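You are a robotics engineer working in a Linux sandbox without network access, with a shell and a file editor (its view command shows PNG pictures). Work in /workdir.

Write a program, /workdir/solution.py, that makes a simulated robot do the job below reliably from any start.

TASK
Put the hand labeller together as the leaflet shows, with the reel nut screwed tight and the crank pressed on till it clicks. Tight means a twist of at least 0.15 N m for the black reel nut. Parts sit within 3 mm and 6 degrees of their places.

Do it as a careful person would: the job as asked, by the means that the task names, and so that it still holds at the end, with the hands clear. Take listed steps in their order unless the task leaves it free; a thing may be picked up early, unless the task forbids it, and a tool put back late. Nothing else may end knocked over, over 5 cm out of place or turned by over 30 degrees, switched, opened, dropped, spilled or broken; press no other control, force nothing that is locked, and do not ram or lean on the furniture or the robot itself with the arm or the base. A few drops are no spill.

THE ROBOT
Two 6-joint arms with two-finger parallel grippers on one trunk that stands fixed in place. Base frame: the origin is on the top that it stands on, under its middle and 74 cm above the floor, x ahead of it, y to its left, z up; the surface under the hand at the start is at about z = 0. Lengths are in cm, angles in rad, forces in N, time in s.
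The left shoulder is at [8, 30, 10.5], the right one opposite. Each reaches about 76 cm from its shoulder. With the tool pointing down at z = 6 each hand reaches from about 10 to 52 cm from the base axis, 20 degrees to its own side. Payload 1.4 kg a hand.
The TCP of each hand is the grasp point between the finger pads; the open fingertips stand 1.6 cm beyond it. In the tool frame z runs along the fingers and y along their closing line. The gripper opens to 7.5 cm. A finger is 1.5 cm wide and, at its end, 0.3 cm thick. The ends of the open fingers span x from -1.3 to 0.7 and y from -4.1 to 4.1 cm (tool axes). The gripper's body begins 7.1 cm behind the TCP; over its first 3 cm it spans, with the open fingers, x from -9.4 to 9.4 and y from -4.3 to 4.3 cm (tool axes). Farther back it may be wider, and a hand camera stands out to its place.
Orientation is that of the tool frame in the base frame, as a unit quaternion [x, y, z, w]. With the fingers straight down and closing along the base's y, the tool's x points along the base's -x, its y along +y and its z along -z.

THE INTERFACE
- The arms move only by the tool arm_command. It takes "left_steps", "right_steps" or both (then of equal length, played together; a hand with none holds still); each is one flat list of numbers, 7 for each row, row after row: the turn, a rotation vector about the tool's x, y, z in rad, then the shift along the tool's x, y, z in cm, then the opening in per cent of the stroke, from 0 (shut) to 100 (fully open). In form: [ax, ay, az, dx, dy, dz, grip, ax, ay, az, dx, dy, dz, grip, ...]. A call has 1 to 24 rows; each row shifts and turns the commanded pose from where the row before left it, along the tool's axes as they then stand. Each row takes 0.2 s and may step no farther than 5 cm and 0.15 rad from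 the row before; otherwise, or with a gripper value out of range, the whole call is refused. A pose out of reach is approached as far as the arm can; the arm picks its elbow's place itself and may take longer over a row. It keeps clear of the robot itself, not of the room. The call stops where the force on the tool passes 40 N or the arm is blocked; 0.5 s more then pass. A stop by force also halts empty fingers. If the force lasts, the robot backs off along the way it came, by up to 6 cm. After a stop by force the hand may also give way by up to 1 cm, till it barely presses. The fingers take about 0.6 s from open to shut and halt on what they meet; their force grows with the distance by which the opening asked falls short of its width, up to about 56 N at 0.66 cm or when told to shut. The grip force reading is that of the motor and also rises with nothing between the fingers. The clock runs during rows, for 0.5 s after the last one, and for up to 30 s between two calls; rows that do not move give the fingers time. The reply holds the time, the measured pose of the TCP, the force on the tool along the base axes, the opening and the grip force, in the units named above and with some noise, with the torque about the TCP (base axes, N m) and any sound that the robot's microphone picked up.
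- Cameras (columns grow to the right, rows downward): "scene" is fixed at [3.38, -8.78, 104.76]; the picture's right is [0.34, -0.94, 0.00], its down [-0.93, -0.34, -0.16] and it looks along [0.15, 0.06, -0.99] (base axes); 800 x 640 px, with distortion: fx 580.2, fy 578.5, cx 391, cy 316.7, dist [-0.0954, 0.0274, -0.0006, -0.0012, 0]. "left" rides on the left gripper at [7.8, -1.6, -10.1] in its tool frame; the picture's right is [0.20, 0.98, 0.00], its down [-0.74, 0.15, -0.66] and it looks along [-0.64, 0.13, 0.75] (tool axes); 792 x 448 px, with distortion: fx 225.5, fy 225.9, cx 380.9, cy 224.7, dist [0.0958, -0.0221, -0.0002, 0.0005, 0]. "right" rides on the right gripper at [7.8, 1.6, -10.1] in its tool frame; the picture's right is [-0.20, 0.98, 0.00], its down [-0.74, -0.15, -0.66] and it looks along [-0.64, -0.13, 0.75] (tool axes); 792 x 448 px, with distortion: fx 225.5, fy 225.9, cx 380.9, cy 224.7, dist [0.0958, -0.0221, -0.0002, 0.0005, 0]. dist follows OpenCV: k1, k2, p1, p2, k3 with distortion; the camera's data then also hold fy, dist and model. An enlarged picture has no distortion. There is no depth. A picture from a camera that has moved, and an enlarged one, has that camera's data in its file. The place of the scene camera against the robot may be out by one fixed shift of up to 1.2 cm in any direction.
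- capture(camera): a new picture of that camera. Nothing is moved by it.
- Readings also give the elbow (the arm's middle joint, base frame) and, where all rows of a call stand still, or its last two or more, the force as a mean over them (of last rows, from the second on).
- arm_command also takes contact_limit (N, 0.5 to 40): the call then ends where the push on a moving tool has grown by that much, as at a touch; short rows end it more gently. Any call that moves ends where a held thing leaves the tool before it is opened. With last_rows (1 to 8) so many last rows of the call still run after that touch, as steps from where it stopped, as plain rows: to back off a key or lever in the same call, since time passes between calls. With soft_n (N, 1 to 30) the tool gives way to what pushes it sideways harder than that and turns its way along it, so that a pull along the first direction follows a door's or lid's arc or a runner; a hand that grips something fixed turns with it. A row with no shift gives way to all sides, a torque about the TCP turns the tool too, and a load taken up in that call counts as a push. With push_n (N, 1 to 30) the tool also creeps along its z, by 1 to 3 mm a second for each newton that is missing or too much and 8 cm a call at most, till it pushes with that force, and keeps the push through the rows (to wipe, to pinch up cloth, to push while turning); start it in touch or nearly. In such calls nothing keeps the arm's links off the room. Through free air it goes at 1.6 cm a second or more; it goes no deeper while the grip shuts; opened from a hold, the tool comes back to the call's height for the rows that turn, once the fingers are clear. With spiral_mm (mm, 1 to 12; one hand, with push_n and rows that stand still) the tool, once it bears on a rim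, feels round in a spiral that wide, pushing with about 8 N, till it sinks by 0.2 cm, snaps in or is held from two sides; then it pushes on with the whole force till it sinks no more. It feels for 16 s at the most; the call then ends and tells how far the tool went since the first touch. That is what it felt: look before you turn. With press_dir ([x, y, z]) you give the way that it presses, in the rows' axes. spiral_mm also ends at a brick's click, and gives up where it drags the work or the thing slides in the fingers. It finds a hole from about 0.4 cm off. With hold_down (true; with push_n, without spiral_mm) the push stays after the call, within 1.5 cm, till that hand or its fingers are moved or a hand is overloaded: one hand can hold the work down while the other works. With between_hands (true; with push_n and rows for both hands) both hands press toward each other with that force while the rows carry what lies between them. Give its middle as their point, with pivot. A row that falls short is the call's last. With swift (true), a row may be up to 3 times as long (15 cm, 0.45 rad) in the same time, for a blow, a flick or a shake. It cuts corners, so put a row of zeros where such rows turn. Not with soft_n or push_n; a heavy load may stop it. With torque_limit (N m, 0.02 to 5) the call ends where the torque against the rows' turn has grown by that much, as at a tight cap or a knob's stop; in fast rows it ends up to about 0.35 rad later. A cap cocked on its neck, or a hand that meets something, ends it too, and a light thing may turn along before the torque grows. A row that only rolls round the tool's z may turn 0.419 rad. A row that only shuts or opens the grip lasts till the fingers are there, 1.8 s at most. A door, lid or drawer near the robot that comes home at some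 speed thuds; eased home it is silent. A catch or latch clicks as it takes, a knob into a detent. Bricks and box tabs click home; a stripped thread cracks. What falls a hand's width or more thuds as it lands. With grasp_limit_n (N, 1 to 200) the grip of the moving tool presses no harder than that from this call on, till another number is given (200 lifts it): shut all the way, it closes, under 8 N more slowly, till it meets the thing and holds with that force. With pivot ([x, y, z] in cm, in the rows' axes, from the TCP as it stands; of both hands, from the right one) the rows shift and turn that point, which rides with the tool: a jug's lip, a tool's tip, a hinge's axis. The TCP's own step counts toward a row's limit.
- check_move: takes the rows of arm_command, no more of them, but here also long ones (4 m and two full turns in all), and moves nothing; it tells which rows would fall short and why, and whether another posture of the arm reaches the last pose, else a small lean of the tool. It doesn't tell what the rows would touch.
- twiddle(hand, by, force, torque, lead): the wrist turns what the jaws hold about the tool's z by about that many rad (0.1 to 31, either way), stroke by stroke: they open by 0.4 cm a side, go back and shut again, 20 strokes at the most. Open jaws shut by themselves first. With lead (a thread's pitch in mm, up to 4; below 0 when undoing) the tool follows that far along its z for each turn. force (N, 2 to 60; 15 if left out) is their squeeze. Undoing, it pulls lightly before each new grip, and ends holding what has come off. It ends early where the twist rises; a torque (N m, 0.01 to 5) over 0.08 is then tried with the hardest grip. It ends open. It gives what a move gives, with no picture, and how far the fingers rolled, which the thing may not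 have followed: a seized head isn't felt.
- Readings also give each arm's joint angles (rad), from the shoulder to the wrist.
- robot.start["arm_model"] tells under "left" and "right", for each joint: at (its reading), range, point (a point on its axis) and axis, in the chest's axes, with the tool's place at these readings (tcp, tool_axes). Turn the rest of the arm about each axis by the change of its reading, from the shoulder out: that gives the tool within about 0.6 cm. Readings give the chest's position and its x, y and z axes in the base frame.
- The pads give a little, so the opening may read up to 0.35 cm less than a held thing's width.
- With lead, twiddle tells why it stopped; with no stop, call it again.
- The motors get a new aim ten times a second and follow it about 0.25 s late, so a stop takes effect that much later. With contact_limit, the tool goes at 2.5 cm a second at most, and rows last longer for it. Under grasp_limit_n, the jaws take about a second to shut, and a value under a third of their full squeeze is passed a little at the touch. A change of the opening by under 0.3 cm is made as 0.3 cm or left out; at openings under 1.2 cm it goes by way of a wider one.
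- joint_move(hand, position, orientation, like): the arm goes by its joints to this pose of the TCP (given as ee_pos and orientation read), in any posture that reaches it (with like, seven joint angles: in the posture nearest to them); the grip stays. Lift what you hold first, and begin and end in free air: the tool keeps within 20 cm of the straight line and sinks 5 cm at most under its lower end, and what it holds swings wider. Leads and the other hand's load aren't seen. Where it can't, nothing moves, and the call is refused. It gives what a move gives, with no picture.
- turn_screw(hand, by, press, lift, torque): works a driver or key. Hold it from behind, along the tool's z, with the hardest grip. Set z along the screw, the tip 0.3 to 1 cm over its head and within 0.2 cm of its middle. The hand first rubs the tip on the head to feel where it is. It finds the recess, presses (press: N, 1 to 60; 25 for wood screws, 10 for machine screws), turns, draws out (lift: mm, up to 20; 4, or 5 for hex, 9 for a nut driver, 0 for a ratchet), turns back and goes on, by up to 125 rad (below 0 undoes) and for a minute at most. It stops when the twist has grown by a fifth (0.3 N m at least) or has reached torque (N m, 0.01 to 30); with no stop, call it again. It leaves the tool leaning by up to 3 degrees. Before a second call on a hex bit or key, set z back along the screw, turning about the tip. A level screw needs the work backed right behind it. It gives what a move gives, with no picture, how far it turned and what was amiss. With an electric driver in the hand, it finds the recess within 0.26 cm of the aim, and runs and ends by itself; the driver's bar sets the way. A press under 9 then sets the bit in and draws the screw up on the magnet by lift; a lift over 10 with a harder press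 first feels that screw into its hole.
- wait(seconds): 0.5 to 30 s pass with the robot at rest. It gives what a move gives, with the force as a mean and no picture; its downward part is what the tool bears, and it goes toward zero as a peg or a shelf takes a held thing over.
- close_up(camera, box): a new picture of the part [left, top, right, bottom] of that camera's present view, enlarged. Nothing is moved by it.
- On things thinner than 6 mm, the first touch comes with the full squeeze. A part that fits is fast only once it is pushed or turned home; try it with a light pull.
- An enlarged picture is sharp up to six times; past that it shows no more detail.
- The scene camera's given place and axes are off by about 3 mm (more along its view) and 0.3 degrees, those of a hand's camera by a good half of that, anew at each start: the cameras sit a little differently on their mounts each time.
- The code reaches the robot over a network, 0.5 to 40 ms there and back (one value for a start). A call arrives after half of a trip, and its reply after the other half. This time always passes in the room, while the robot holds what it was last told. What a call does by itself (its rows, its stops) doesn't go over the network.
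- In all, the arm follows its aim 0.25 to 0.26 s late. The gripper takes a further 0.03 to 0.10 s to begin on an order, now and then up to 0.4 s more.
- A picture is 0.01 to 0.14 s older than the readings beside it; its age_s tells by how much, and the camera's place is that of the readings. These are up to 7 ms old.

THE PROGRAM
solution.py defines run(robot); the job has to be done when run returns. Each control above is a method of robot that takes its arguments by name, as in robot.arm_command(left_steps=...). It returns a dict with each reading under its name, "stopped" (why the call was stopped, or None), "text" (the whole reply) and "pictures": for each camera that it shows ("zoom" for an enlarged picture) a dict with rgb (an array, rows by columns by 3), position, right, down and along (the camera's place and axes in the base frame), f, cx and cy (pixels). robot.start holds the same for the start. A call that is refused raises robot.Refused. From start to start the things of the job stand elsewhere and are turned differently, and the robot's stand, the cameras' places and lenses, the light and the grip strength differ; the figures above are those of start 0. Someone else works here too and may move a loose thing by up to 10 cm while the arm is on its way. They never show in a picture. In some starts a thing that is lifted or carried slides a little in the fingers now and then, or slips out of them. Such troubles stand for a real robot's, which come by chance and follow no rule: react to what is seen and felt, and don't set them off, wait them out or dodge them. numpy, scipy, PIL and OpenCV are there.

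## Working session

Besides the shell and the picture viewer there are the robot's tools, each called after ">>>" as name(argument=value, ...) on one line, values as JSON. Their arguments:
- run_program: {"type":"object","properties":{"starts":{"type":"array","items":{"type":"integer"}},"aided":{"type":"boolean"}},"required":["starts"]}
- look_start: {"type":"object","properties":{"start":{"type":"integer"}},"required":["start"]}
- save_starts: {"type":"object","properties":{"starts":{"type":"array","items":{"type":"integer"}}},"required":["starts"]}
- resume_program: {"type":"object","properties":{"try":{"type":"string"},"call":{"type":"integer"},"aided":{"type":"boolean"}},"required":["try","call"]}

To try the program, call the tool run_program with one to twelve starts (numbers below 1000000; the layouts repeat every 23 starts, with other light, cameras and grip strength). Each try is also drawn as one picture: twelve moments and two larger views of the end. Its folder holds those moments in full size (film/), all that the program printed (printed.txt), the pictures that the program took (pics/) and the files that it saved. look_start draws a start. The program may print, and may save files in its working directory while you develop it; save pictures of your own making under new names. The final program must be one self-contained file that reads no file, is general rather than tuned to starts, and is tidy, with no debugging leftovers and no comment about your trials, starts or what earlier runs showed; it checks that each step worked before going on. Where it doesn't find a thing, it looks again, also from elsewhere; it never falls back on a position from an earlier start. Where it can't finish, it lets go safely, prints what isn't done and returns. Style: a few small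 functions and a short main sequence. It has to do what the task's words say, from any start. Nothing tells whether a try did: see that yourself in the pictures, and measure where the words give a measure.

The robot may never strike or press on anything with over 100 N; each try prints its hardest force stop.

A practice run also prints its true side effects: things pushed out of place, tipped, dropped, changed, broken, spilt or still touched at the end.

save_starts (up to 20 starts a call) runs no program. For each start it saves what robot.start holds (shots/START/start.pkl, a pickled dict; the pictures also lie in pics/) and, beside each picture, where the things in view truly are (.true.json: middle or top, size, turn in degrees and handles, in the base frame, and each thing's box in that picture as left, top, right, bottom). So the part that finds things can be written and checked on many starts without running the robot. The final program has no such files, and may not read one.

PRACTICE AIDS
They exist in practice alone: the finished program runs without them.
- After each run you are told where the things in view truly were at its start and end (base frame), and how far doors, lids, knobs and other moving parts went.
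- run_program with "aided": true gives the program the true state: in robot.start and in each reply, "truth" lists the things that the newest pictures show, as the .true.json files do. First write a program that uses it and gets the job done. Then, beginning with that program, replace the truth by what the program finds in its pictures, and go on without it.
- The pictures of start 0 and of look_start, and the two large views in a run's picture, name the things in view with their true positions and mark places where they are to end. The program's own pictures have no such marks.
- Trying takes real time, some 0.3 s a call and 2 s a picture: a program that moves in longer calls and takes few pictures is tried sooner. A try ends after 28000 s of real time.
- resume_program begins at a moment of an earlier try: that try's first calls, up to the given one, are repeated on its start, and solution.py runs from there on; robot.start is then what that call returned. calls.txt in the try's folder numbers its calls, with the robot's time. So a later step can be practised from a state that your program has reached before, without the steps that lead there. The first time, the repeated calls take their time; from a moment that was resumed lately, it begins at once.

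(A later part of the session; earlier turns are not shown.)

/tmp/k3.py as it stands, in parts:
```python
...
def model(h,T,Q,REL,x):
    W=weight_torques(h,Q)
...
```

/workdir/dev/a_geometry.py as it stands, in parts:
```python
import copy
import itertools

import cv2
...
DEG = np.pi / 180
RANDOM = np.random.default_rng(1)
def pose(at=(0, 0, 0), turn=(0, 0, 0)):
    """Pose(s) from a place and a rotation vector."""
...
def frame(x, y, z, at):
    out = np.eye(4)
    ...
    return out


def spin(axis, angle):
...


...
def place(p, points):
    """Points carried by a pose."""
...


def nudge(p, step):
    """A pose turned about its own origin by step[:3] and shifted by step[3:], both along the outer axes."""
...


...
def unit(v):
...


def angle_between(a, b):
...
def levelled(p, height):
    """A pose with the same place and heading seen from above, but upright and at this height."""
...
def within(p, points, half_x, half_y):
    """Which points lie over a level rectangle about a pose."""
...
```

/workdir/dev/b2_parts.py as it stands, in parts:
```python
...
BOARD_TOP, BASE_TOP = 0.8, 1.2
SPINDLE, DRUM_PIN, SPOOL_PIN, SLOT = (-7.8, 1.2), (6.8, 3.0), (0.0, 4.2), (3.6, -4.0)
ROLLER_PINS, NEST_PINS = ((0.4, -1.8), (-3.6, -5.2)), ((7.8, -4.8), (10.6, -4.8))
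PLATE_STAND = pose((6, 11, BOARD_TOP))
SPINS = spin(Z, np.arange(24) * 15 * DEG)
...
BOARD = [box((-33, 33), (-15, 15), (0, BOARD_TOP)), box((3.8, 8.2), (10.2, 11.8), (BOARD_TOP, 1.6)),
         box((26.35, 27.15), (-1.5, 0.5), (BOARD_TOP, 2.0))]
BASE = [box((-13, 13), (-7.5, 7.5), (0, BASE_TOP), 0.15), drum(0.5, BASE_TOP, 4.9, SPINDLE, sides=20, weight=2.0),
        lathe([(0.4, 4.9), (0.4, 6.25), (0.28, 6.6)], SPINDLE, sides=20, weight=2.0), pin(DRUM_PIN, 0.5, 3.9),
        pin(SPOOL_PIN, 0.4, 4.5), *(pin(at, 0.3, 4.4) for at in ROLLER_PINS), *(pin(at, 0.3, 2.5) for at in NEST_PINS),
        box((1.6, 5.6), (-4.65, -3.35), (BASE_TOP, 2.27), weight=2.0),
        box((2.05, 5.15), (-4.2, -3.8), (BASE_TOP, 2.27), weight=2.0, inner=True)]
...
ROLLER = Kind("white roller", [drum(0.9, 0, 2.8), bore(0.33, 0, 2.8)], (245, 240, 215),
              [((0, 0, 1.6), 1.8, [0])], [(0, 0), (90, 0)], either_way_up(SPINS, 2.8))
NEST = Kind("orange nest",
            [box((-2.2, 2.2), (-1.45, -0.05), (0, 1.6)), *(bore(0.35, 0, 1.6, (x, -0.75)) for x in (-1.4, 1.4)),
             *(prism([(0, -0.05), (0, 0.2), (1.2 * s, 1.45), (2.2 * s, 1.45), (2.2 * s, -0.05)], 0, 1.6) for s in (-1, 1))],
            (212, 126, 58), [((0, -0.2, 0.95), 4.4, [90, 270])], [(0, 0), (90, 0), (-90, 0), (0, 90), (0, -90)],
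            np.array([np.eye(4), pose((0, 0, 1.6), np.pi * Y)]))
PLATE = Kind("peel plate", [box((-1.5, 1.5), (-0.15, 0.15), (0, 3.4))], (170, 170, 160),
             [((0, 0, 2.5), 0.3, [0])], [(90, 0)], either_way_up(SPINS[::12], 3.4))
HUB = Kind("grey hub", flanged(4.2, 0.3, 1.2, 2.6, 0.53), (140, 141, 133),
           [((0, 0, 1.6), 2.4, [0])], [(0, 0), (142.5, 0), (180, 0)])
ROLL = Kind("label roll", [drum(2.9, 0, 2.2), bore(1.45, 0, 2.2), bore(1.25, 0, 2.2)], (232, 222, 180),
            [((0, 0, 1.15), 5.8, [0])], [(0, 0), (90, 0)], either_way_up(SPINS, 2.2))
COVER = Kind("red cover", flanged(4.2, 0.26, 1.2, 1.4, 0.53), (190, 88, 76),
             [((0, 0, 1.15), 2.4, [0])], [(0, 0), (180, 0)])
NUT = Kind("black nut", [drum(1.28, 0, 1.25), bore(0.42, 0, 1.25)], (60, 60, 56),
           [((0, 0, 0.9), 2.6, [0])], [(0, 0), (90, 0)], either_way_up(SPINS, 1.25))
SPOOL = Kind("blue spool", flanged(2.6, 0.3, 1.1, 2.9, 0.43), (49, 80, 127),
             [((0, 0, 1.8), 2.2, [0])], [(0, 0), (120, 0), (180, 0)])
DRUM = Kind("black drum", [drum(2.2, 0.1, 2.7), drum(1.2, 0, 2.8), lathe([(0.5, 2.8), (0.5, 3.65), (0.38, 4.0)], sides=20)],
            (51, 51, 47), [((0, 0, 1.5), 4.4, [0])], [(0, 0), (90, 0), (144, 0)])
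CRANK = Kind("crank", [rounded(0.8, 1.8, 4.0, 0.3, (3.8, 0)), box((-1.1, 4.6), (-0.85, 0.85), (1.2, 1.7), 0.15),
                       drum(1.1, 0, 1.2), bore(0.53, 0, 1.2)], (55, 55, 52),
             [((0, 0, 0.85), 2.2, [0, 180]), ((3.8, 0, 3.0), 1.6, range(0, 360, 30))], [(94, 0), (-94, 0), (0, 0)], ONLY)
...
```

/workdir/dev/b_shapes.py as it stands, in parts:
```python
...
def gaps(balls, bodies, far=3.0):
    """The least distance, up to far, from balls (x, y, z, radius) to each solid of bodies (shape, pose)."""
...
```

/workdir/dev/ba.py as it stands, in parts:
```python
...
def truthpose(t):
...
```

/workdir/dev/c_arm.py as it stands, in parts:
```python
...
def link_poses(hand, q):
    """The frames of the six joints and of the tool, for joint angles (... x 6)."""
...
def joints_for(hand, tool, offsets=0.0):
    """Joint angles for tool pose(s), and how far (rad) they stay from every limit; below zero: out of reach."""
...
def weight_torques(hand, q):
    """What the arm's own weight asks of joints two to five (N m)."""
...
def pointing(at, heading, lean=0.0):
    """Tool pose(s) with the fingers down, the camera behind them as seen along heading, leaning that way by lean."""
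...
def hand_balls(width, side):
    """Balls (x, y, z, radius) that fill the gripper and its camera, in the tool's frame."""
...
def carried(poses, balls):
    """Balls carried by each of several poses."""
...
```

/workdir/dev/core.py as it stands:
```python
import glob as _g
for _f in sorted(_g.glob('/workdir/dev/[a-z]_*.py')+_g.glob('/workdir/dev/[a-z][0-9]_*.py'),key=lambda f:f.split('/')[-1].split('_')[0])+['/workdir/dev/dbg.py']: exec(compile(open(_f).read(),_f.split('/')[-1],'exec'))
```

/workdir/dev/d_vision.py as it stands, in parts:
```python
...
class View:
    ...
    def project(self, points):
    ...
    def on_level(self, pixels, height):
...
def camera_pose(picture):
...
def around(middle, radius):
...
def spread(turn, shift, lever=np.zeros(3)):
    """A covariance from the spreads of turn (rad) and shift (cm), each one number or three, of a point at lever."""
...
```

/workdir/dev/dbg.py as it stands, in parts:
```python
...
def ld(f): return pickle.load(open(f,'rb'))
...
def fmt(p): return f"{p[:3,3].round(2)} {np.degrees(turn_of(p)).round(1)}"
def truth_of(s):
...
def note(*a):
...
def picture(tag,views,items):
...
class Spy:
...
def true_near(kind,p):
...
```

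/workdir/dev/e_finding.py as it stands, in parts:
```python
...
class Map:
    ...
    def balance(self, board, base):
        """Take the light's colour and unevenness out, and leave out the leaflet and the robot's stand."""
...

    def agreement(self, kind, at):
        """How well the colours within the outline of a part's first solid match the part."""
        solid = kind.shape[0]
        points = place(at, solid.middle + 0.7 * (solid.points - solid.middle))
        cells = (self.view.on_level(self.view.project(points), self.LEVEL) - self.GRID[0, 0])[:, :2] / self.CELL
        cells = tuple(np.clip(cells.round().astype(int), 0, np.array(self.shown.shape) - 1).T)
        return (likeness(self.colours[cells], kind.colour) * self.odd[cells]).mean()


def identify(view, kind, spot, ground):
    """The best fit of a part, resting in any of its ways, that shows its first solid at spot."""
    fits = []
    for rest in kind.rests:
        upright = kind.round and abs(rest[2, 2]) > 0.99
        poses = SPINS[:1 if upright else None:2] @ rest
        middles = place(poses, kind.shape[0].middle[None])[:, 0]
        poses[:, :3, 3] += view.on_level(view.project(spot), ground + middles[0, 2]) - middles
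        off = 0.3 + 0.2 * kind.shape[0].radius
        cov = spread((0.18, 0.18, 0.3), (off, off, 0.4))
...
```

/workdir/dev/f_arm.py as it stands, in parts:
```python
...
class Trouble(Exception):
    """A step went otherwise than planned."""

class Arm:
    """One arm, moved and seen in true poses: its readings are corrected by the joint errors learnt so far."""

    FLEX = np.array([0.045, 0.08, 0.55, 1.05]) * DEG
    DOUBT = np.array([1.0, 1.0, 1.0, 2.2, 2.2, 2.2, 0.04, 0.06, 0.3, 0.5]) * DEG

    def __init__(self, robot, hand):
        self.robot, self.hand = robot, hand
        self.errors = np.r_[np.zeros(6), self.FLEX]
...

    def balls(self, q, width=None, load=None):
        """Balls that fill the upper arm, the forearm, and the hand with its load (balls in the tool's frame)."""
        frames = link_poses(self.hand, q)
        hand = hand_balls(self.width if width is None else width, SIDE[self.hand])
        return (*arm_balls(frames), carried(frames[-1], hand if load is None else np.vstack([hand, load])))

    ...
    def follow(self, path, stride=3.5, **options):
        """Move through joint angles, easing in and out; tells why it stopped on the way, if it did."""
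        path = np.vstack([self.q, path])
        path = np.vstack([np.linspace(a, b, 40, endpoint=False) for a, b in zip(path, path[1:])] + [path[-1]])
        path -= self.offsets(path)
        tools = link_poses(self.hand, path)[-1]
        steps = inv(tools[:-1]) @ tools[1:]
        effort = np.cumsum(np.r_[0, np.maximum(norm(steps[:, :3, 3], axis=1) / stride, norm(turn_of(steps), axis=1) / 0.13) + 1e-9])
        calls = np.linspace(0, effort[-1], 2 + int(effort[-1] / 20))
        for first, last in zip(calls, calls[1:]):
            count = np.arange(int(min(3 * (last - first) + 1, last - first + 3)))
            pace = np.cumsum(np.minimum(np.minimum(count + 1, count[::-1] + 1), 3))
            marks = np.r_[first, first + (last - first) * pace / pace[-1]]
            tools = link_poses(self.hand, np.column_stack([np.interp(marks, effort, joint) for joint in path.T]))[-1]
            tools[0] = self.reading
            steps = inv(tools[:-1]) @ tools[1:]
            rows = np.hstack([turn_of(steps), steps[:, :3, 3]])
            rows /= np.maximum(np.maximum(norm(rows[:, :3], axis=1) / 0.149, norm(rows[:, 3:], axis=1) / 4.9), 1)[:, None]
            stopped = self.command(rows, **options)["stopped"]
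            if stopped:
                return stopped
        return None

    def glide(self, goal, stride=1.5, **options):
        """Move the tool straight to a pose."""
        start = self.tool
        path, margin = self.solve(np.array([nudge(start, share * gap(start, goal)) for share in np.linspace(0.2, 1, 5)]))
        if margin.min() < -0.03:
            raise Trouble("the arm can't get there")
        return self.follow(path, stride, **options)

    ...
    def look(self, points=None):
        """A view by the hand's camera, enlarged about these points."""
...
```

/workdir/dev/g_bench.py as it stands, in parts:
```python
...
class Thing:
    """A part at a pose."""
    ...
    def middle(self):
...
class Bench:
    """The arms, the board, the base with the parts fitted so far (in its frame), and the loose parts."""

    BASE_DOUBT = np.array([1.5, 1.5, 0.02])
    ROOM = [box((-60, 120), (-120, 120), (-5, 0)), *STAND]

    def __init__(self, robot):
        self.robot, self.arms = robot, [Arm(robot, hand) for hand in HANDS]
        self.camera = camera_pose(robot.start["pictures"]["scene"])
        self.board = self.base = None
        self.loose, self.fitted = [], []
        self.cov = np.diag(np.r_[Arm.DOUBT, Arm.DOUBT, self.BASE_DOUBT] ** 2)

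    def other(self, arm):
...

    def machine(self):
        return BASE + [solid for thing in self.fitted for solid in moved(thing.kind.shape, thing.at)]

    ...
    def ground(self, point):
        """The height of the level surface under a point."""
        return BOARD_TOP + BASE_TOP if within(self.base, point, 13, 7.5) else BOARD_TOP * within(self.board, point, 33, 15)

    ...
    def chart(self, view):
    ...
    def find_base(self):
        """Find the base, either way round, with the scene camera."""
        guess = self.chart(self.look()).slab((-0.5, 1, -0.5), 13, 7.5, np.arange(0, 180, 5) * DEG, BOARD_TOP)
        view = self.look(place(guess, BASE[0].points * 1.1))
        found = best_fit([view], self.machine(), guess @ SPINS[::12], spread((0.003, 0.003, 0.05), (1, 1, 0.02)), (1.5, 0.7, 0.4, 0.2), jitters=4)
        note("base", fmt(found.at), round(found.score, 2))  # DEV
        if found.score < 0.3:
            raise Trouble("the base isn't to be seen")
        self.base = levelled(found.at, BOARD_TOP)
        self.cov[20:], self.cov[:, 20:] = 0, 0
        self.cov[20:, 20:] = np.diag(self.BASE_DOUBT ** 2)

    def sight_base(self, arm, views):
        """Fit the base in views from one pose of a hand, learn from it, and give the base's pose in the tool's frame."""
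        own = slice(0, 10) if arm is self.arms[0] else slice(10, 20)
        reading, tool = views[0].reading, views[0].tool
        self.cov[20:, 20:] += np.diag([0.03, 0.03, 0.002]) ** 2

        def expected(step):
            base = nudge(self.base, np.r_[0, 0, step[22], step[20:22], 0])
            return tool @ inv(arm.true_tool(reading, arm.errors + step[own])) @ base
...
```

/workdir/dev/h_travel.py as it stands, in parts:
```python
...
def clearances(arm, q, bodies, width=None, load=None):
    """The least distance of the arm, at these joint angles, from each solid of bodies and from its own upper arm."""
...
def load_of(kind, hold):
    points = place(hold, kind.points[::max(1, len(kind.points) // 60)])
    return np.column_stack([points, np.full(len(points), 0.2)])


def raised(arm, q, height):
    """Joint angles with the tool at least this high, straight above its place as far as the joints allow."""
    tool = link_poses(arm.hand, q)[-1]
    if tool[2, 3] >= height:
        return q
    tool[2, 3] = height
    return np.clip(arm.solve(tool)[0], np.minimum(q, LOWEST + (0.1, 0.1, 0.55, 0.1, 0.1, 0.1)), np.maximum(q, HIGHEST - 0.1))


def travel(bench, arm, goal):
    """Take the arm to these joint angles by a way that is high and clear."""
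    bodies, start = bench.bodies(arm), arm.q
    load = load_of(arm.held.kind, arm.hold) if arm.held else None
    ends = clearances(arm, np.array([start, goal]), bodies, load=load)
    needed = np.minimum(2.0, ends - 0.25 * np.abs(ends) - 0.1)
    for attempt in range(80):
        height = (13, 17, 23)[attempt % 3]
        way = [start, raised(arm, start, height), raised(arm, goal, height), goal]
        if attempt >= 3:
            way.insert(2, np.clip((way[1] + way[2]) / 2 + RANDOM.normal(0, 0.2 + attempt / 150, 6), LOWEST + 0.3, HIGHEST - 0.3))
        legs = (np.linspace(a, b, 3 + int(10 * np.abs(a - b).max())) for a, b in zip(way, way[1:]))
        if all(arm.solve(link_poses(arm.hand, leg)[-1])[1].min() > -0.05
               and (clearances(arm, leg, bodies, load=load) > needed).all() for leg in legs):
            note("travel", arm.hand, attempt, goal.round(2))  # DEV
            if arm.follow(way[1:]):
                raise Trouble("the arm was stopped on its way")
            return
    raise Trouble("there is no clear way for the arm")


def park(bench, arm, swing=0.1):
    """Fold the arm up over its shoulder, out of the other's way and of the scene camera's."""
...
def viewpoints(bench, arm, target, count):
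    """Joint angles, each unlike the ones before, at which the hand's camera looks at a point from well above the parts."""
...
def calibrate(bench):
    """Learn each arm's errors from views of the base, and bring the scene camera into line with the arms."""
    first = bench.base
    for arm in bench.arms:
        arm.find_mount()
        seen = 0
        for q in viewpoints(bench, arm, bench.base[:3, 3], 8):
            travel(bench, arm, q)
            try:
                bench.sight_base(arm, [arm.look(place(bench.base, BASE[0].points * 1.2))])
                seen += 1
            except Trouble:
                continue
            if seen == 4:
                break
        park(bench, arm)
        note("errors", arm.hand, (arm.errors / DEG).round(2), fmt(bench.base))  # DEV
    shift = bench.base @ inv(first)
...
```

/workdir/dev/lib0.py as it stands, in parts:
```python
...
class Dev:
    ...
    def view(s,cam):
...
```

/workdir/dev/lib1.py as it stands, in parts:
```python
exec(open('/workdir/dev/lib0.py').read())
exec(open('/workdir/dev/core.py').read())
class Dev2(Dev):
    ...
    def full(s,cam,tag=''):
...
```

```bash
cd /workdir; python - <<'E'
s=open('dev/f_arm.py').read()
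a=s.index('class Arm:'); b=s.index('    def balls(')
s=s[:a]+'''class Kinematics:
    """An arm's true kinematics for a set of errors.

    These are the offsets of its six joints, the give of four of them per N m, the tilt of its foot,
    the TCP's shift at the home pose, and the tool's turn and shift on the last link.
    """

    USUAL = np.r_[np.zeros(6), np.array([0.04, 0.08, 0.5, 1.1, 0, -1]) * DEG, 0, 0, -0.3, np.zeros(6)]
    DOUBT = np.r_[np.array([0.5, 0.6, 0.7, 2.4, 2.0, 2.2, 0.02, 0.04, 0.2, 0.4, 0.4, 0.3]) * DEG, 0.2, 0.2, 0.2,
                  np.full(3, 0.15 * DEG), 0.08, 0.08, 0.1]
    HOME = np.array([0, 0.45, 1.45, 1.25, 0, 0])

    def __init__(self, hand, errors):
        self.hand, self.errors = hand, errors
        self.foot, self.tip = pose(turn=(*errors[10:12], 0)), pose(errors[18:], errors[15:18])
        home = link_poses(hand, self.HOME)[-1]
        self.foot[:3, 3] = (home - self.tool_at(home))[:3, 3] + errors[12:15]

    def offsets(self, q):
        return self.errors[:6] + (self.errors[6:10] * weight_torques(self.hand, q)) @ np.eye(4, 6, 1)

    def frames(self, q):
        frames = [self.foot @ link for link in link_poses(self.hand, q)]
        return frames[:-1] + [frames[-1] @ self.tip]

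    def tool(self, q):
        return self.frames(q)[-1]

    def joints_at(self, reading):
        q = joints_for(self.hand, reading)[0]
        return q + self.offsets(q)

    def tool_at(self, reading):
        return self.tool(self.joints_at(reading))

    def reading(self, q):
        return link_poses(self.hand, q - self.offsets(q - self.offsets(q)))[-1]

    def solve(self, tools):
        return joints_for(self.hand, inv(self.foot) @ tools @ inv(self.tip), self.errors[:6])


class Arm:
    """One arm, moved and seen in true poses: its readings are corrected by the errors learnt so far."""

    def __init__(self, robot, hand):
        self.robot, self.hand, self.model = robot, hand, Kinematics(hand, Kinematics.USUAL)
        self.opening, self.held, self.hold = STROKE, None, None
        self.take(robot.start)
        self.mount = self.given_mount = inv(self.reading) @ camera_pose(robot.start["pictures"][hand])

    def take(self, reply):
        turn = Rotation.from_quat(reply[self.hand + "_orientation"]).as_rotvec()
        self.reading, self.width = pose(reply[self.hand + "_ee_pos"], turn), reply[self.hand + "_width"]
        self.reply = reply
        return reply

    @property
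    def q(self):
        return self.model.joints_at(self.reading)

    @property
    def tool(self):
        return self.model.tool_at(self.reading)

'''+s[b:]
s=s.replace("frames = link_poses(self.hand, q)\n        hand =","frames = self.model.frames(q)\n        hand =")
s=s.replace("""        path -= self.offsets(path)
        tools = link_poses(self.hand, path)[-1]
""","""        tools = self.model.reading(path)
""")
s=s.replace("""link_poses(self.hand, np.column_stack([np.interp(marks, effort, joint) for joint in path.T]))[-1]
            tools[0] = self.reading""","""self.model.reading(np.column_stack([np.interp(marks, effort, joint) for joint in path.T]))
            tools[0] = self.reading""")
s=s.replace("self.solve(np.array([nudge","self.model.solve(np.array([nudge")
open('dev/f_arm.py','w').write(s)

s=open('dev/g_bench.py').read()
s=s.replace("np.r_[Arm.DOUBT, Arm.DOUBT, self.BASE_DOUBT]","np.r_[self.BASE_DOUBT, Kinematics.DOUBT, Kinematics.DOUBT]")
s=s.replace("""        self.cov[20:], self.cov[:, 20:] = 0, 0
        self.cov[20:, 20:] = np.diag(self.BASE_DOUBT ** 2)""","""        self.cov[:3], self.cov[:, :3] = 0, 0
        self.cov[:3, :3] = np.diag(self.BASE_DOUBT ** 2)""")
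s=s.replace("BASE_DOUBT = np.array([1.5, 1.5, 0.02])","BASE_DOUBT = np.array([0.015, 1.0, 1.0])")
a=s.index('    def sight_base(')
s=s[:a]+'''    def believe(self, step):
        """The base's pose and the arms' kinematics after a step in all that self.cov covers."""
        return (nudge(self.base, np.r_[0, 0, step[:3], 0]),
                [Kinematics(arm.hand, arm.model.errors + part) for arm, part in zip(self.arms, np.split(step[3:], 2))])

    def sight_base(self, arm, views):
        """Fit the base in views from one pose of a hand, learn from it, and give the base's pose in the tool's frame."""
        reading, tool = views[0].reading, views[0].tool
        self.cov[:3, :3] += np.diag([0.001, 0.02, 0.02]) ** 2

        def expected(step):
            base, models = self.believe(step)
            return tool @ inv(models[self.arms.index(arm)].tool_at(reading)) @ base

        step, noise = np.zeros(len(self.cov)), spread(0.15 * DEG, 0.05, tool[:3, 3] - self.base[:3, 3])
        slope = np.column_stack([gap(self.base, expected(d)) / 1e-4 for d in 1e-4 * np.eye(len(step))])
        doubt = slope @ self.cov @ slope.T + noise
        reach = np.clip(1.5 * np.trace(doubt[3:, 3:]) ** 0.5, 0.5, 3.5)
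        hiding = [(thing.kind.shape, thing.at, 0.4) for thing in self.loose]
        hiding += [(arm.held.kind.shape, tool @ arm.hold, 0.15)] if arm.held else []
        shown = [view.behind(hiding) for view in views]
        for boldness in (1, 3):
            found = best_fit(shown, self.machine(), [self.base], 4 * boldness * doubt, np.geomspace(reach, 0.1, 5),
                             jitters=int(8 * boldness * reach))
            if found.score > 0.55:
                break
        miss = gap(self.base, found.at)
        surprise = miss @ inv(doubt + found.cov) @ miss
        note("sight", arm.hand, f"score {found.score:.2f} seen {found.seen:.0f} reach {reach:.1f} chi {surprise:.0f}", fmt(inv(self.base) @ found.at))  # DEV
        picture("base", shown, [(self.machine(), found.at)])  # DEV
        if found.score < 0.45 or found.seen < 60:
            raise Trouble("the base isn't where it was")
        if surprise > 40:
            self.cov[:3, :3] += np.diag(miss[2:5] ** 2)
            noise *= 4
        gain = self.cov @ slope.T @ inv(slope @ self.cov @ slope.T + noise + found.cov)
        for _ in range(3):
            step = gain @ (gap(expected(step), found.at) + slope @ step)
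        self.cov -= gain @ slope @ self.cov
        self.base, (self.arms[0].model, self.arms[1].model) = self.believe(step)
        return inv(tool) @ found.at
'''
open('dev/g_bench.py','w').write(s)
s=open('dev/h_travel.py').read()
s=s.replace("link_poses(arm.hand, q)[-1]","arm.model.tool(q)").replace("arm.solve(link_poses(arm.hand, leg)[-1])","arm.model.solve(arm.model.tool(leg))").replace("arm.solve(","arm.model.solve(").replace("(arm.errors / DEG).round(2)","(arm.model.errors[:12] / DEG).round(1), arm.model.errors[12:15].round(2), arm.model.errors[18:].round(2)")
open('dev/h_travel.py','w').write(s)
E
cat > /tmp/e2.py <<'E'
exec(open('/workdir/dev/core.py').read())
for run,s in (('runs/009_start11',11),('runs/009_start5',5)):
    data,tb,first=ld(run+'/cal.pkl')
    class R: start=ld(f'shots/{s}/start.pkl')
    b=Bench(R); b.base=first; b.board=first
    for k in [0,1,2,3,13,14,15,16,4,17,5,18,6,19,7,20,8,21,9,22,10,23,11]:
        x=data[k]; arm=b.arms[HANDS.index(x['hand'])]
        class V:
            reading=x['reading']; tool=arm.model.tool_at(x['reading'])
            def behind(s): return V
        best_fit=lambda *a,**k: Fit(V.tool@x['rel2'],x['cov'],.7,500)
        out=[]; note=lambda *a: out.append(a)
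        b.sight_base(arm,[V]); print(out[0][1][0],out[0][2][-14:],out[0][3],'->',fmt(b.base)) if k not in (5,18,6,19,7,20,8,21) else 0
    print(tb['centre'],tb['yaw'])
E
python /tmp/e2.py
```

```text
l each 3.5 chi 3 [-0.29  0.13  0.94] [ 0.1 -2.9  0.6] -> [35.1   3.36  0.8 ] [0. 0. 3.]
l each 0.7 chi 4 [0.3  0.17 0.15] [-0.1 -0.2  0.2] -> [35.14  3.46  0.8 ] [0.  0.  3.3]
l ach 0.5 chi 10 [-0.11 -0.34  0.03] [-0.2 -0.3 -0.1] -> [35.05  3.25  0.8 ] [0.  0.  2.8]
l each 0.5 chi 3 [0.08 0.04 0.06] [-0.1 -0.2 -0. ] -> [35.09  3.29  0.8 ] [0.  0.  2.9]
r each 2.7 chi 6 [ 0.9  -1.76 -1.02] [-3.2  1.5  2.3] -> [35.35  3.16  0.8 ] [0.  0.  3.3]
r each 0.5 chi 1 [ 0.02 -0.04  0.04] [ 0.   0.1 -0.1] -> [35.31  3.15  0.8 ] [0.  0.  3.2]
r each 0.5 chi 3 [0.07 0.17 0.13] [ 0.4 -0.1  0.2] -> [35.36  3.18  0.8 ] [0.  0.  3.3]
r each 0.5 chi 2 [ 0.04 -0.1  -0.05] [-0.   0.  -0.2] -> [35.36  3.16  0.8 ] [0.  0.  3.3]
l each 0.5 chi 2 [ 0.03 -0.02 -0.03] [ 0.2 -0.1 -0.1] -> [35.37  3.15  0.8 ] [0.  0.  3.3]
r each 0.5 chi 2 [ 0.04  0.09 -0.01] [ 0.1  0.  -0.2] -> [35.37  3.17  0.8 ] [0.  0.  3.3]
l each 0.5 chi 5 [0.05 0.11 0.08] [-0.1  0.   0.2] -> [35.4   3.24  0.8 ] [0.  0.  3.3]
r each 0.5 chi 8 [-0.2   0.14 -0.  ] [0.  0.  0.3] -> [35.33  3.25  0.8 ] [0.  0.  3.3]
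l each 0.5 chi 4 [ 0.05 -0.13  0.02] [ 0.  -0.2 -0.2] -> [35.35  3.23  0.8 ] [0.  0.  3.2]
r each 0.5 chi 4 [-0.1   0.08 -0.  ] [-0.1 -0.   0.2] -> [35.32  3.23  0.8 ] [0.  0.  3.3]
l each 0.5 chi 1 [ 0.05 -0.    0.03] [ 0.  -0.1 -0. ] -> [35.32  3.23  0.8 ] [0.  0.  3.3]
[35.4, 3.2, 4.3] 3.0
l each 3.2 chi 3 [ 0.47 -0.8  -0.26] [-1.7  1.9 -0.9] -> [33.17  8.28  0.8 ] [  0.    0.  -89.6]
l each 0.8 chi 3 [ 0.03 -0.11 -0.21] [-0.3 -0.2  0.4] -> [33.04  8.18  0.8 ] [  0.    0.  -89.7]
l each 0.5 chi 3 [ 0.12 -0.1   0.05] [-0.  -0.  -0.2] -> [33.02  8.08  0.8 ] [  0.    0.  -89.8]
l each 0.5 chi 1 [-0.06 -0.07 -0.06] [-0.2  0.1 -0.2] -> [33.03  8.08  0.8 ] [  0.   0. -90.]
r each 3.0 chi 3 [-1.29 -0.17  1.35] [ 1.1  2.7 -1.1] -> [33.05  8.1   0.8 ] [ -0.  -0. -90.]
r each 0.5 chi 1 [ 0.14  0.08 -0.03] [ 0.  -0.1 -0.1] -> [33.03  8.08  0.8 ] [ -0.   -0.  -90.1]
r each 0.5 chi 8 [ 0.17  0.13 -0.09] [-0.   0.  -0.3] -> [33.02  8.03  0.8 ] [ -0.   -0.  -90.1]
r each 0.5 chi 3 [-0.15 -0.13  0.04] [-0.   0.1  0.3] -> [33.06  8.01  0.8 ] [  0.   0. -90.]
l each 0.5 chi 4 [-0.1   0.12 -0.03] [ 0.  -0.   0.3] -> [33.08  8.05  0.8 ] [  0.   0. -90.]
r each 0.5 chi 4 [-0.02  0.08  0.1 ] [-0.   0.2 -0.2] -> [33.09  8.07  0.8 ] [ -0.   -0.  -90.1]
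l each 0.5 chi 5 [-0.09  0.13 -0.01] [ 0.2 -0.   0.3] -> [33.13  8.04  0.8 ] [ -0.   -0.  -90.1]
r each 0.5 chi 6 [ 0.03  0.09 -0.1 ] [ 0.4 -0.2 -0.1] -> [33.13  8.02  0.8 ] [ -0.   -0.  -90.1]
l each 0.5 chi 2 [ 0.07 -0.01  0.04] [-0.1 -0.  -0.1] -> [33.13  8.01  0.8 ] [ -0.   -0.  -90.1]
r each 0.5 chi 6 [-0.04 -0.16 -0.  ] [ 0.  -0.1  0.2] -> [33.08  8.03  0.8 ] [ -0.   -0.  -90.1]
l each 0.5 chi 1 [0.03 0.   0.01] [0.1 0.  0. ] -> [33.08  8.02  0.8 ] [ -0.   -0.  -90.1]
[33.0, 8.0, 4.3] -90.0
```

```bash
cd /workdir
python - <<'E'
s=open('dev/e_finding.py').read()
s+='''

def unspun(kind, at, like):
    """A round part's pose, turned about its own axis to be most like another."""
    turn = inv(at) @ like
    return at @ spin(Z, kind.round * np.arctan2(turn[1, 0] - turn[0, 1], turn[0, 0] + turn[1, 1]))


def laid_flat(kind, at, ground):
    """The pose nearest to at in which a part rests on a level surface."""
    ups = np.array([(rest @ twin)[2, :3] for rest in kind.rests for twin in kind.twins]) @ at[:3, :3].T
    up = ups[ups[:, 2].argmax()]
    flat = spin(unit(np.cross(up, Z)), angle_between(up, Z)) @ at
    flat[:2, 3] += (place(at, kind.middle) - place(flat, kind.middle))[:2]
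    flat[2, 3] += ground - place(flat, kind.points)[:, 2].min()
    return flat


def track(views, kind, at, cov):
    """Fit a part in one view after the other; the score is that of the last."""
    for view in views:
        reach = np.clip(np.trace(cov[3:, 3:]) ** 0.5 + kind.radius * np.trace(cov[:3, :3]) ** 0.5 / 3, 0.25, 1.2)
        found = best_fit([view], kind.shape, [at], cov, np.geomspace(reach, 0.07, 4), jitters=int(15 * reach))
        at = found.at = unspun(kind, found.at, at)
        cov = found.cov + spread(0.2 * DEG, 0.03)
    return found


def likelier(plain, free):
    """The fit with the tighter prior, unless the other is clearly better."""
    return plain if plain.score > free.score - 0.06 else free
'''
s=s.replace('''        fits.append(best_fit([view], kind.shape, poses, cov, (1.5 * off, 0.5, 0.25, 0.12), 4, 16 if upright else 2))
    return max(fits, key=lambda f: f.score + 0.07 * (f is fits[0]))''','''        fits.append(best_fit([view], kind.shape, poses, cov, (1.5 * off, 0.5, 0.25, 0.12), 4, effort * (12 if upright else 1)))
    return max(fits, key=lambda f: f.score + 0.07 * (f is fits[0]))''').replace("def identify(view, kind, spot, ground):","def identify(view, kind, spot, ground, effort=1):")
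open('dev/e_finding.py','w').write(s)
E
cat > dev/i_survey.py <<'E'


# ---------------------------------------------------------------- finding the loose parts

SEARCH_ORDER = (COVER, SPOOL, NEST, HUB, ROLL, DRUM, CRANK, NUT, ROLLER, PLATE)


def search(bench, kind, chart, look):
    """The likeliest part of a kind in a chart, each spot seen enlarged by look; None if there is none."""
    known = [thing for thing in bench.loose] + [Thing(thing.kind, bench.base @ thing.at) for thing in bench.fitted]
    taken = [(place(thing.at, s.middle), s.half[:2].max() + 0.6) for thing in known for s in thing.kind.shape]
    taken += [(place(bench.base, (*SLOT, 2)), 2.6)] + [(spot, 1.5) for other, spot in bench.mistaken if other is kind]
    best, least = None, 0.4
    for spot in chart.spots(kind, taken, 4):
        view = look(around(spot, kind.radius + 3))
        for effort in (1, 5):
            found = identify(view, kind, spot, bench.ground(spot), effort)
            rating = found.score * min(1.0, 0.5 + chart.agreement(kind, found.at)) * (found.seen > 15)
            if rating > least:
                best, least = Thing(kind, found.at), rating
                picture("find", [view], [(kind.shape, found.at)])  # DEV
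            if not 0.28 < rating < 0.68 or rating < least - 0.15:
                break
        if least > 0.68:
            break
    note("search", kind.name, f"{least:.2f}", best and fmt(best.at), best and true_near(kind, best.middle))  # DEV
    return best


def update(bench, chart, look):
    """Forget the loose parts that a chart shows to be gone, and add the missing ones that it shows."""
    chart.balance(bench.board, bench.base)
    for thing in list(bench.loose):
        if thing.kind is not PLATE and chart.shows(thing.middle) and chart.agreement(thing.kind, thing.at) < 0.2:
            note("gone", thing.kind.name)  # DEV
            bench.loose.remove(thing)
    for kind in SEARCH_ORDER:
        for _ in range(bench.missing(kind)):
            found = find_plate(bench, chart, look) if kind is PLATE else search(bench, kind, chart, look)
            bench.loose += [found] if found else []


def find_plate(bench, chart, look):
    """The peel plate, standing in its holder or else lying anywhere."""
    stand = bench.board @ PLATE_STAND
    if chart.shows(stand[:3, 3]):
        view = look(around(place(stand, PLATE.middle), 4)).behind([(BOARD[1:], bench.board, 0.1)])
        found = best_fit([view], PLATE.shape, [stand], spread(0.03, (0.4, 0.4, 0.15)), (0.6, 0.3, 0.15, 0.1), jitters=12)
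        note("plate", round(found.score, 2), fmt(inv(stand) @ found.at), true_near(PLATE, place(found.at, PLATE.middle)))  # DEV
        picture("plate", [view], [(PLATE.shape, found.at)])  # DEV
        if found.score > 0.3 and not any(kind is PLATE for kind, _ in bench.mistaken):
            return Thing(PLATE, found.at)
    return search(bench, PLATE, chart, look)


def survey(bench, kind):
    """Bring the list of loose parts up to date, looking from more and more places until it has one of this kind."""
    def known():
        return [thing for thing in bench.loose if thing.kind is kind]

    for swings in ((0.1, 0.1), (-0.6, 0.6), (0.6, -0.15)):
        for arm, swing in zip(bench.arms, swings):
            park(bench, arm, swing)
        update(bench, bench.chart(bench.look()), bench.look)
        if known():
            return known()
    for x, y in itertools.product((20, 40), (-36, -12, 12, 36)):
        arm = bench.arms[y < 0]
        park(bench, bench.other(arm))
        for q in viewpoints(bench, arm, np.array([x, y, 6.0]), 1):
            travel(bench, arm, q)
            update(bench, bench.chart(arm.look()), arm.look)
        if known():
            return known()
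    bench.mistaken.clear()
    raise Trouble(f"the {kind.name} isn't to be found")
E
cat > dev/j_plan.py <<'E'


# ---------------------------------------------------------------- choosing how to take and put a part

APPROACH, SPARE_OPENING = 5.0, 1.5


def lifted(tool, rise):
    return pose(np.multiply.outer(rise, Z)) @ tool


class Grasp:
    """A tool pose in a part's frame, with the part's width between the pads."""

    def __init__(self, tool, width, cost):
        self.tool, self.width, self.cost = tool, width, cost


@functools.cache
def grasps_of(kind):
    leans = [0] + [side * lean for lean in (10, 20, 30, 38, 45, 52, 65, 80, 95, 110) for side in (1, -1)]
    grasps = [Grasp(pose(point) @ pointing((0, 0, 0), heading * DEG, lean * DEG) @ pose(-depth * Z), width,
                    rank + 3 * (depth - 1) + min(abs(lean) / 30, 1.5))
              for rank, (point, width, headings) in enumerate(kind.grips)
              for heading, lean, depth in itertools.product(headings, leans, (1.0, 1.3))]
    return [g for g in grasps if gaps(carried(g.tool, hand_balls(g.width + 0.4, 1)), [(kind.shape, np.eye(4))]).min() > 0.05]


class Stances:
    """What it costs an arm to come straight down on a part at any of its poses, with each grasp.

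    The costs begin with what the joints' limits tell; the room around the hand is added on demand.
    """

    def __init__(self, arm, poses, grasps, rise, bodies, extra=0.0):
        self.arm, self.poses, self.grasps, self.bodies = arm, poses, grasps, bodies
        tools = poses @ np.array([grasp.tool for grasp in grasps])[:, None]
        self.q, margin = arm.model.solve(np.array([lifted(tools, share * rise) for share in (0, 0.4, 1)]))
        margin, tilt = margin.min(0), angle_between(tools[..., :3, 2], -Z)
        strain = 0.15 / np.maximum(margin, 0.01) + tilt ** 2 + 0.1 * np.sum(self.q[0, ..., 4:] ** 2, -1)
        self.costs = np.where((margin > 0.03) & (tilt < 62 * DEG), strain + extra, np.inf)
        self.checked = np.zeros(self.costs.shape, bool)

    def best(self, grasp):
        return self.poses[self.costs[grasp].argmin()]

    def confirm(self, grasp):
        """Whether the cheapest stance with a grasp has its whole cost already; if not, it gets it."""
        at = grasp, self.costs[grasp].argmin()
        if self.checked[at]:
            return True
        width = min(self.grasps[grasp].width + SPARE_OPENING, STROKE)
        room = clearances(self.arm, self.q[:, at[0], at[1]], self.bodies, width)
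        self.costs[at] += np.inf if room.min() < 0.08 else 2 * np.sum(np.maximum(0.6 - room, 0) ** 2) + 3 * max(0, 2 - room[-1])
        self.checked[at] = True
        return False


def cheapest(*places, limit=np.inf):
    """Cost, arm's index and grasp's index of the cheapest way to serve all places (each: Stances for each arm)."""
    own = np.array([grasp.cost for grasp in places[0][0].grasps])
    while True:
        totals = own + sum(np.array([stances.costs.min(1) for stances in place]) for place in places)
        arm, grasp = np.unravel_index(totals.argmin(), totals.shape)
        if totals[arm, grasp] >= limit:
            return np.inf, arm, grasp
        if all(place[arm].confirm(grasp) for place in places):
            return totals[arm, grasp], arm, grasp


class Goal:
    """Where a part is to go: on a level surface, or (with the step of the job) on the base."""

    def __init__(self, bench, kind, at=None, step=None):
        self.kind, self.step, self.extra = kind, step, 0.0
        self.poses, self.rise = (bench.base @ step.seat if step else at) @ kind.twins, APPROACH - 2
        if step:
            near = [s for s in bench.machine() if norm(s.middle[:2] - step.seat[:2, 3]) < kind.radius + 1]
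            self.rise = max(s.points[:, 2].max() for s in near + BASE[:1]) + 1.5 - step.seat[2, 3]
        if step and kind is CRANK:
            self.poses, self.extra = self.poses[0] @ SPINS, np.minimum(np.arange(len(SPINS)), 1.0)

    def stances(self, arm, grasps, bodies):
        return Stances(arm, self.poses, grasps, self.rise, bodies, self.extra)


def free_poses(bench, kind, bodies):
    """Poses in which a part could rest for a while, clear of everything, the handiest first."""
    spots = np.array([(x, y, 0.0) for x in range(12, 46, 3) for y in range(-42, 43, 3)])
    ring = (kind.radius + 1) * SPINS[::3, :3, 0]
    rests = [rest for rest in kind.rests if rest[2, 2] > 0.99 or kind is CRANK][:2]
    for spot in spots[np.argsort(norm(spots - (28, 0, 0), axis=1) + RANDOM.uniform(0, 20, len(spots)))]:
        levels = {bench.ground(point) for point in spot + ring}
        spot[2] = max(levels)
        if len(levels) == 1 and spot[2] <= BOARD_TOP:
            balls = np.column_stack([spot + np.vstack([ring, 0.4 * ring]) + 1.3 * Z, np.zeros(16)])
            if np.sum(gaps(balls, bodies) < 2.2) <= 2:
                for rest, heading in itertools.product(rests, SPINS[:1 if kind.round else None:3]):
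                    yield pose(spot) @ heading @ rest


def plan(bench, things, step, shunned):
    """The thing, arm, grasp and goal for the next move: to the seat if that goes well, else to a better place."""
    grasps, moves = grasps_of(step.kind), []
    for thing in things:
        bodies = bench.bodies(but=thing)
        takes = [Stances(arm, thing.at @ thing.kind.twins, grasps, APPROACH, bodies) for arm in bench.arms]
        for arm, tool in shunned:
            tools = takes[0].poses @ np.array([grasp.tool for grasp in grasps])[:, None]
            takes[bench.arms.index(arm)].costs += 3 * (norm((tools - tool)[..., :3, :] * (3, 3, 3, 1), axis=(2, 3)) < 2)
        seat = Goal(bench, step.kind, step=step)
        puts = [seat.stances(arm, grasps, bodies) for arm in bench.arms]
        moves.append((*cheapest(takes, puts), thing, takes, seat))
        limit = min(move[0] for move in moves) - 5
        if limit > 3 and cheapest(takes)[0] < np.inf:
            for at in itertools.islice(free_poses(bench, step.kind, bodies), 250):
                halt = Goal(bench, step.kind, at)
                between = [halt.stances(arm, grasps, bodies) for arm in bench.arms]
                first = cheapest(takes, between, limit=limit)
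                if first[0] < np.inf:
                    rest = min(cheapest(between, puts, limit=limit - first[0])[0], 30 + norm(at[:2, 3] - (28, 0)))
                    if first[0] + rest < limit:
                        limit = first[0] + rest
                        moves.append((limit + 5, *first[1:], thing, takes, halt))
    cost, arm, grasp, thing, takes, goal = min(moves, key=lambda move: move[0])
    if cost == np.inf:
        raise Trouble(f"the {step.kind.name} can't be taken where it lies")
    thing.at = takes[arm].best(grasp)
    note("plan", step.kind.name, f"cost {cost:.1f}", bench.arms[arm].hand, "lean", round(angle_between(grasps[grasp].tool[:3, 2], -Z) / DEG), "grip", grasps[grasp].width, "seat" if goal.step else "HALT " + fmt(goal.poses[0]), "tilt", round(angle_between((thing.at @ grasps[grasp].tool)[:3, 2], -Z) / DEG))  # DEV
    return thing, bench.arms[arm], grasps[grasp], goal
E
python - <<'E'
s=open('dev/a_geometry.py').read().replace('import itertools\n','import functools\nimport itertools\n'); open('dev/a_geometry.py','w').write(s)
s=open('dev/g_bench.py').read()
s=s.replace("self.loose, self.fitted = [], []","self.loose, self.fitted, self.mistaken = [], [], []")
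s=s.replace('''    def machine(self):''','''    def missing(self, kind):
        """How many parts of a kind are neither fitted, held nor known to lie somewhere."""
        things = self.loose + self.fitted + [arm.held for arm in self.arms if arm.held]
        return sum(step.kind is kind for step in JOB) - sum(thing.kind is kind for thing in things)

    def machine(self):''')
s=s.replace("return BOARD_TOP + BASE_TOP if within(self.base, point, 13, 7.5) else BOARD_TOP * within(self.board, point, 33, 15)","return BOARD_TOP + BASE_TOP if within(self.base, point, 13, 7.5) else BOARD_TOP * float(within(self.board, point, 33, 15))")
open('dev/g_bench.py','w').write(s)
s=open('dev/e_finding.py').read()
s=s.replace('''    def agreement(self, kind, at):''','''    def cells(self, points):
        cells = (self.view.on_level(self.view.project(points), self.LEVEL) - self.GRID[0, 0])[:, :2] / self.CELL
        return tuple(np.clip(cells.round().astype(int), 0, np.array(self.shown.shape) - 1).T)

    def shows(self, point):
        return self.shown[self.cells(around(point, 1.5))].all()

    def agreement(self, kind, at):''')
s=s.replace('''        points = place(at, solid.middle + 0.7 * (solid.points - solid.middle))
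        cells = (self.view.on_level(self.view.project(points), self.LEVEL) - self.GRID[0, 0])[:, :2] / self.CELL
        cells = tuple(np.clip(cells.round().astype(int), 0, np.array(self.shown.shape) - 1).T)
''','''        cells = self.cells(place(at, solid.middle + 0.7 * (solid.points - solid.middle)))
''')
open('dev/e_finding.py','w').write(s)
s=open('dev/b2_parts.py').read()
s+='''

class Step:
    """A step of the leaflet: the part, its seat in the base's frame, and how far above that it meets what takes it."""

    def __init__(self, kind, over, height, entry):
        self.kind, self.seat, self.travel = kind, pose((*over, height)), entry - height


JOB = [*(Step(ROLLER, at, BASE_TOP, 4.4) for at in ROLLER_PINS), Step(NEST, (9.2, -4.05), BASE_TOP, 2.5),
       Step(PLATE, SLOT, BASE_TOP, 2.27), Step(HUB, SPINDLE, BASE_TOP, 6.6), Step(ROLL, SPINDLE, 1.5, 3.8),
       Step(COVER, SPINDLE, 3.8, 6.6), Step(NUT, SPINDLE, 5.2, 6.6), Step(SPOOL, SPOOL_PIN, BASE_TOP, 4.5),
       Step(DRUM, DRUM_PIN, BASE_TOP, 3.9), Step(CRANK, DRUM_PIN, 4.0, 5.2)]
'''
open('dev/b2_parts.py','w').write(s)
s=open('dev/h_travel.py').read()
s=s.replace('''    points = place(hold, kind.points[::max(1, len(kind.points) // 60)])
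    return np.column_stack([points, np.full(len(points), 0.2)])''','''    """Balls that fill a held part, in the tool's frame."""
    points = np.vstack([s.middle + share * (s.points[::1 + len(s.points) // 16] - s.middle)
                        for s in kind.shape if not s.inner for share in ((1, 1, 1), (0.4, 0.4, 1))])
    return np.column_stack([place(hold, points), np.full(len(points), 0.2)])''')
open('dev/h_travel.py','w').write(s)
E
cat > /tmp/p.py <<'E'
exec(open('/workdir/dev/ba.py').read())
KIND={k.name.split()[-1]:k for k in SEARCH_ORDER}
def true_bench(s):
    class R: start=ld(f'shots/{s}/start.pkl')
    b=Bench(R); T=truth_of(s); tb=[t for t in T if t['name']=='labeller base'][0]; b.base=truthpose(tb)
    t=[t for t in T if 'board' in t['name']][0]; b.board=levelled(truthpose(t),0)
    for t in T:
        k=KIND.get(t['name'].split()[-1])
        if not k or 'tape' in t['name'] or any(x.kind is k and norm(x.middle[:2]-t['centre'][:2])<1 for x in b.loose): continue
        rest=k.rests[0] if t['tilt']<45 and k is not CRANK else k.rests[1] if k is not CRANK else k.rests[2] if t['tilt']<45 else k.rests[s%2]
        if k is PLATE: rest=np.eye(4)
        at=pose((*t['centre'][:2],0),(0,0,t['yaw']*DEG))@rest; at[2,3]+=max(b.ground(p) for p in place(at,k.points)); b.loose.append(Thing(k,at))
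    for arm in b.arms: arm.reading=link_poses(arm.hand,np.array([0.1*SIDE[arm.hand],-.7,1.7,.2,0,0]))[-1]
    return b
if __name__=='__main__':
  for s in map(int,sys.argv[1:]):
    b=true_bench(s); line=[]
    for step in JOB:
        for n in range(3):
            out=[]; note=lambda *a: out.append(a); t0=time.time()
            try: thing,arm,g,goal=plan(b,[t for t in b.loose if t.kind is step.kind],step,[])
            except (Trouble,ValueError) as e: line.append(f'{step.kind.name} FAIL'); break
            a=out[0]; line.append(f"{a[1].split()[-1]} {a[2][5:]}{a[3][0]} {a[5]}/{a[-1]}"+(' HALT'+str(goal.poses[0][:2,3].round()) if not goal.step else '')+(f' {time.time()-t0:.0f}s' if time.time()-t0>2 else ''))
            if goal.step: b.loose.remove(thing); b.fitted.append(Thing(step.kind,step.seat)); break
            thing.at=goal.poses[0]
    print(s,' | '.join(line))
E
time python /tmp/p.py 0 1 2 3 4 5 > /tmp/o1 & python /tmp/p.py 6 7 8 9 10 11 > /tmp/o2; wait; cat /tmp/o1 /tmp/o2
```

```text
0 roller 1.1r 10/10 | roller 4.7r 45/45 | nest 2.5l 10/10 | plate 1.7r 20/20 | hub 1.1l 10/10 | roll 1.1l 10/10 | cover 1.1l 0/0 | nut 1.5l 10/10 | spool 1.3r 10/10 | drum 1.1r 10/10 | crank 14.5r 95/1 HALT[ 23. -20.] 3s | crank 6.0l 52/42
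1 roller 1.0r 0/0 | roller 1.0r 10/10 | nest 4.9l 45/45 | plate 1.7r 0/0 | hub 1.4l 10/10 | roll 1.4l 10/10 | cover 1.4l 10/10 | nut 2.1l 20/20 | spool 1.1r 10/10 | drum 1.1r 10/10 | crank 15.1r 65/29 HALT[29. 10.] 4s | crank 5.4r 52/42
2 roller 1.1r 10/10 | roller 1.2r 10/10 | nest 7.6r 0/0 HALT[ 15. -15.] 2s | nest 1.5r 0/0 | plate 2.0r 20/20 | hub 1.2l 10/10 | roll 1.9r 20/20 | cover 1.2l 10/10 | nut 1.8l 20/20 | spool 1.4r 10/10 | drum 1.3r 10/10 | crank 6.3r 52/42
3 roller 1.1r 10/10 | roller 1.0l 10/10 | nest 2.3r 10/10 | plate 2.0r 20/20 | hub 1.2l 10/10 | roll 1.5l 10/10 | cover 1.2l 10/10 | nut 1.4l 10/10 | spool 1.2r 10/10 | drum 1.2r 10/10 | crank 13.7r 95/1 HALT[ 29. -22.] 3s | crank 5.1r 52/42
4 roller 1.0r 0/0 | roller 1.0r 0/0 | nest 6.9r 10/10 | plate 1.7r 0/0 | hub 1.5l 20/20 | roll 1.5l 10/10 | cover 1.4l 10/10 | nut 1.9r 20/20 | spool 1.1r 10/10 | drum 1.2r 10/10 | crank 6.4r 52/42
5 roller 1.3l 10/10 | roller 1.2l 0/0 | nest 6.7r 20/20 | plate 2.3l 20/20 | hub 1.2l 10/10 | roll 1.1l 10/10 | cover 1.2l 0/0 | nut 1.5l 10/10 | spool 1.5r 20/20 | drum 1.4r 20/20 | crank 6.5r 52/42
6 roller 1.1l 0/0 | roller 1.0l 10/10 | nest 1.8r 0/0 | plate 2.3l 20/20 | hub 1.1l 10/10 | roll 1.1l 10/10 | cover 1.2l 10/10 | nut 1.3l 10/10 | spool 1.6r 20/20 | drum 1.2r 10/10 | crank 6.3r 52/42
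7 roller 1.0l 0/0 | roller 1.2l 10/10 | nest 1.4r 0/0 | plate 1.7l 20/20 | hub 1.1l 10/10 | roll 1.0l 0/0 | cover 1.0l 0/0 | nut 1.4l 10/10 | spool 1.4r 20/20 | drum 1.2r 10/10 | crank 6.3r 52/42
8 roller 1.0r 0/0 | roller 1.0r 0/0 | nest 1.4r 0/0 | plate 1.6r 0/0 | hub 1.5l 20/20 | roll 2.1r 20/20 | cover 1.6l 20/20 | nut 1.9l 20/20 | spool 1.3r 10/10 | drum 1.3r 10/10 | crank 6.3r 52/42
9 roller 0.9l 0/0 | white roller FAIL | nest 2.9r 10/10 | plate 1.5l 10/10 | hub 1.1l 10/10 | roll 1.2l 10/10 | cover 1.1l 0/0 | nut 1.2l 0/0 | spool 1.8r 20/20 | drum 1.3r 10/10 | crank 2.1r 10/10
10 roller 1.0r 0/0 | roller 1.1r 0/0 | nest 7.5r 0/0 HALT[ 27. -30.] | nest 1.5r 0/0 | plate 1.7r 0/0 | hub 1.4l 20/20 | roll 1.6l 10/10 | cover 1.5l 10/10 | nut 1.5r 10/10 | spool 1.1r 10/10 | drum 1.2r 10/10 | crank 15.0r 110/16 HALT[27.  9.] 4s | crank 6.4l 52/42
11 roller 1.2l 10/10 | roller 1.2r 10/10 | nest 5.8r 20/20 | plate 2.0r 20/20 | hub 1.2l 10/10 | roll 1.1l 10/10 | cover 1.1l 10/10 | nut 1.9r 20/20 | spool 1.5r 20/20 | drum 1.9r 30/30 | crank 6.7r 52/42
real	0m20.147s
user	0m17.562s
sys	0m0.386s
```

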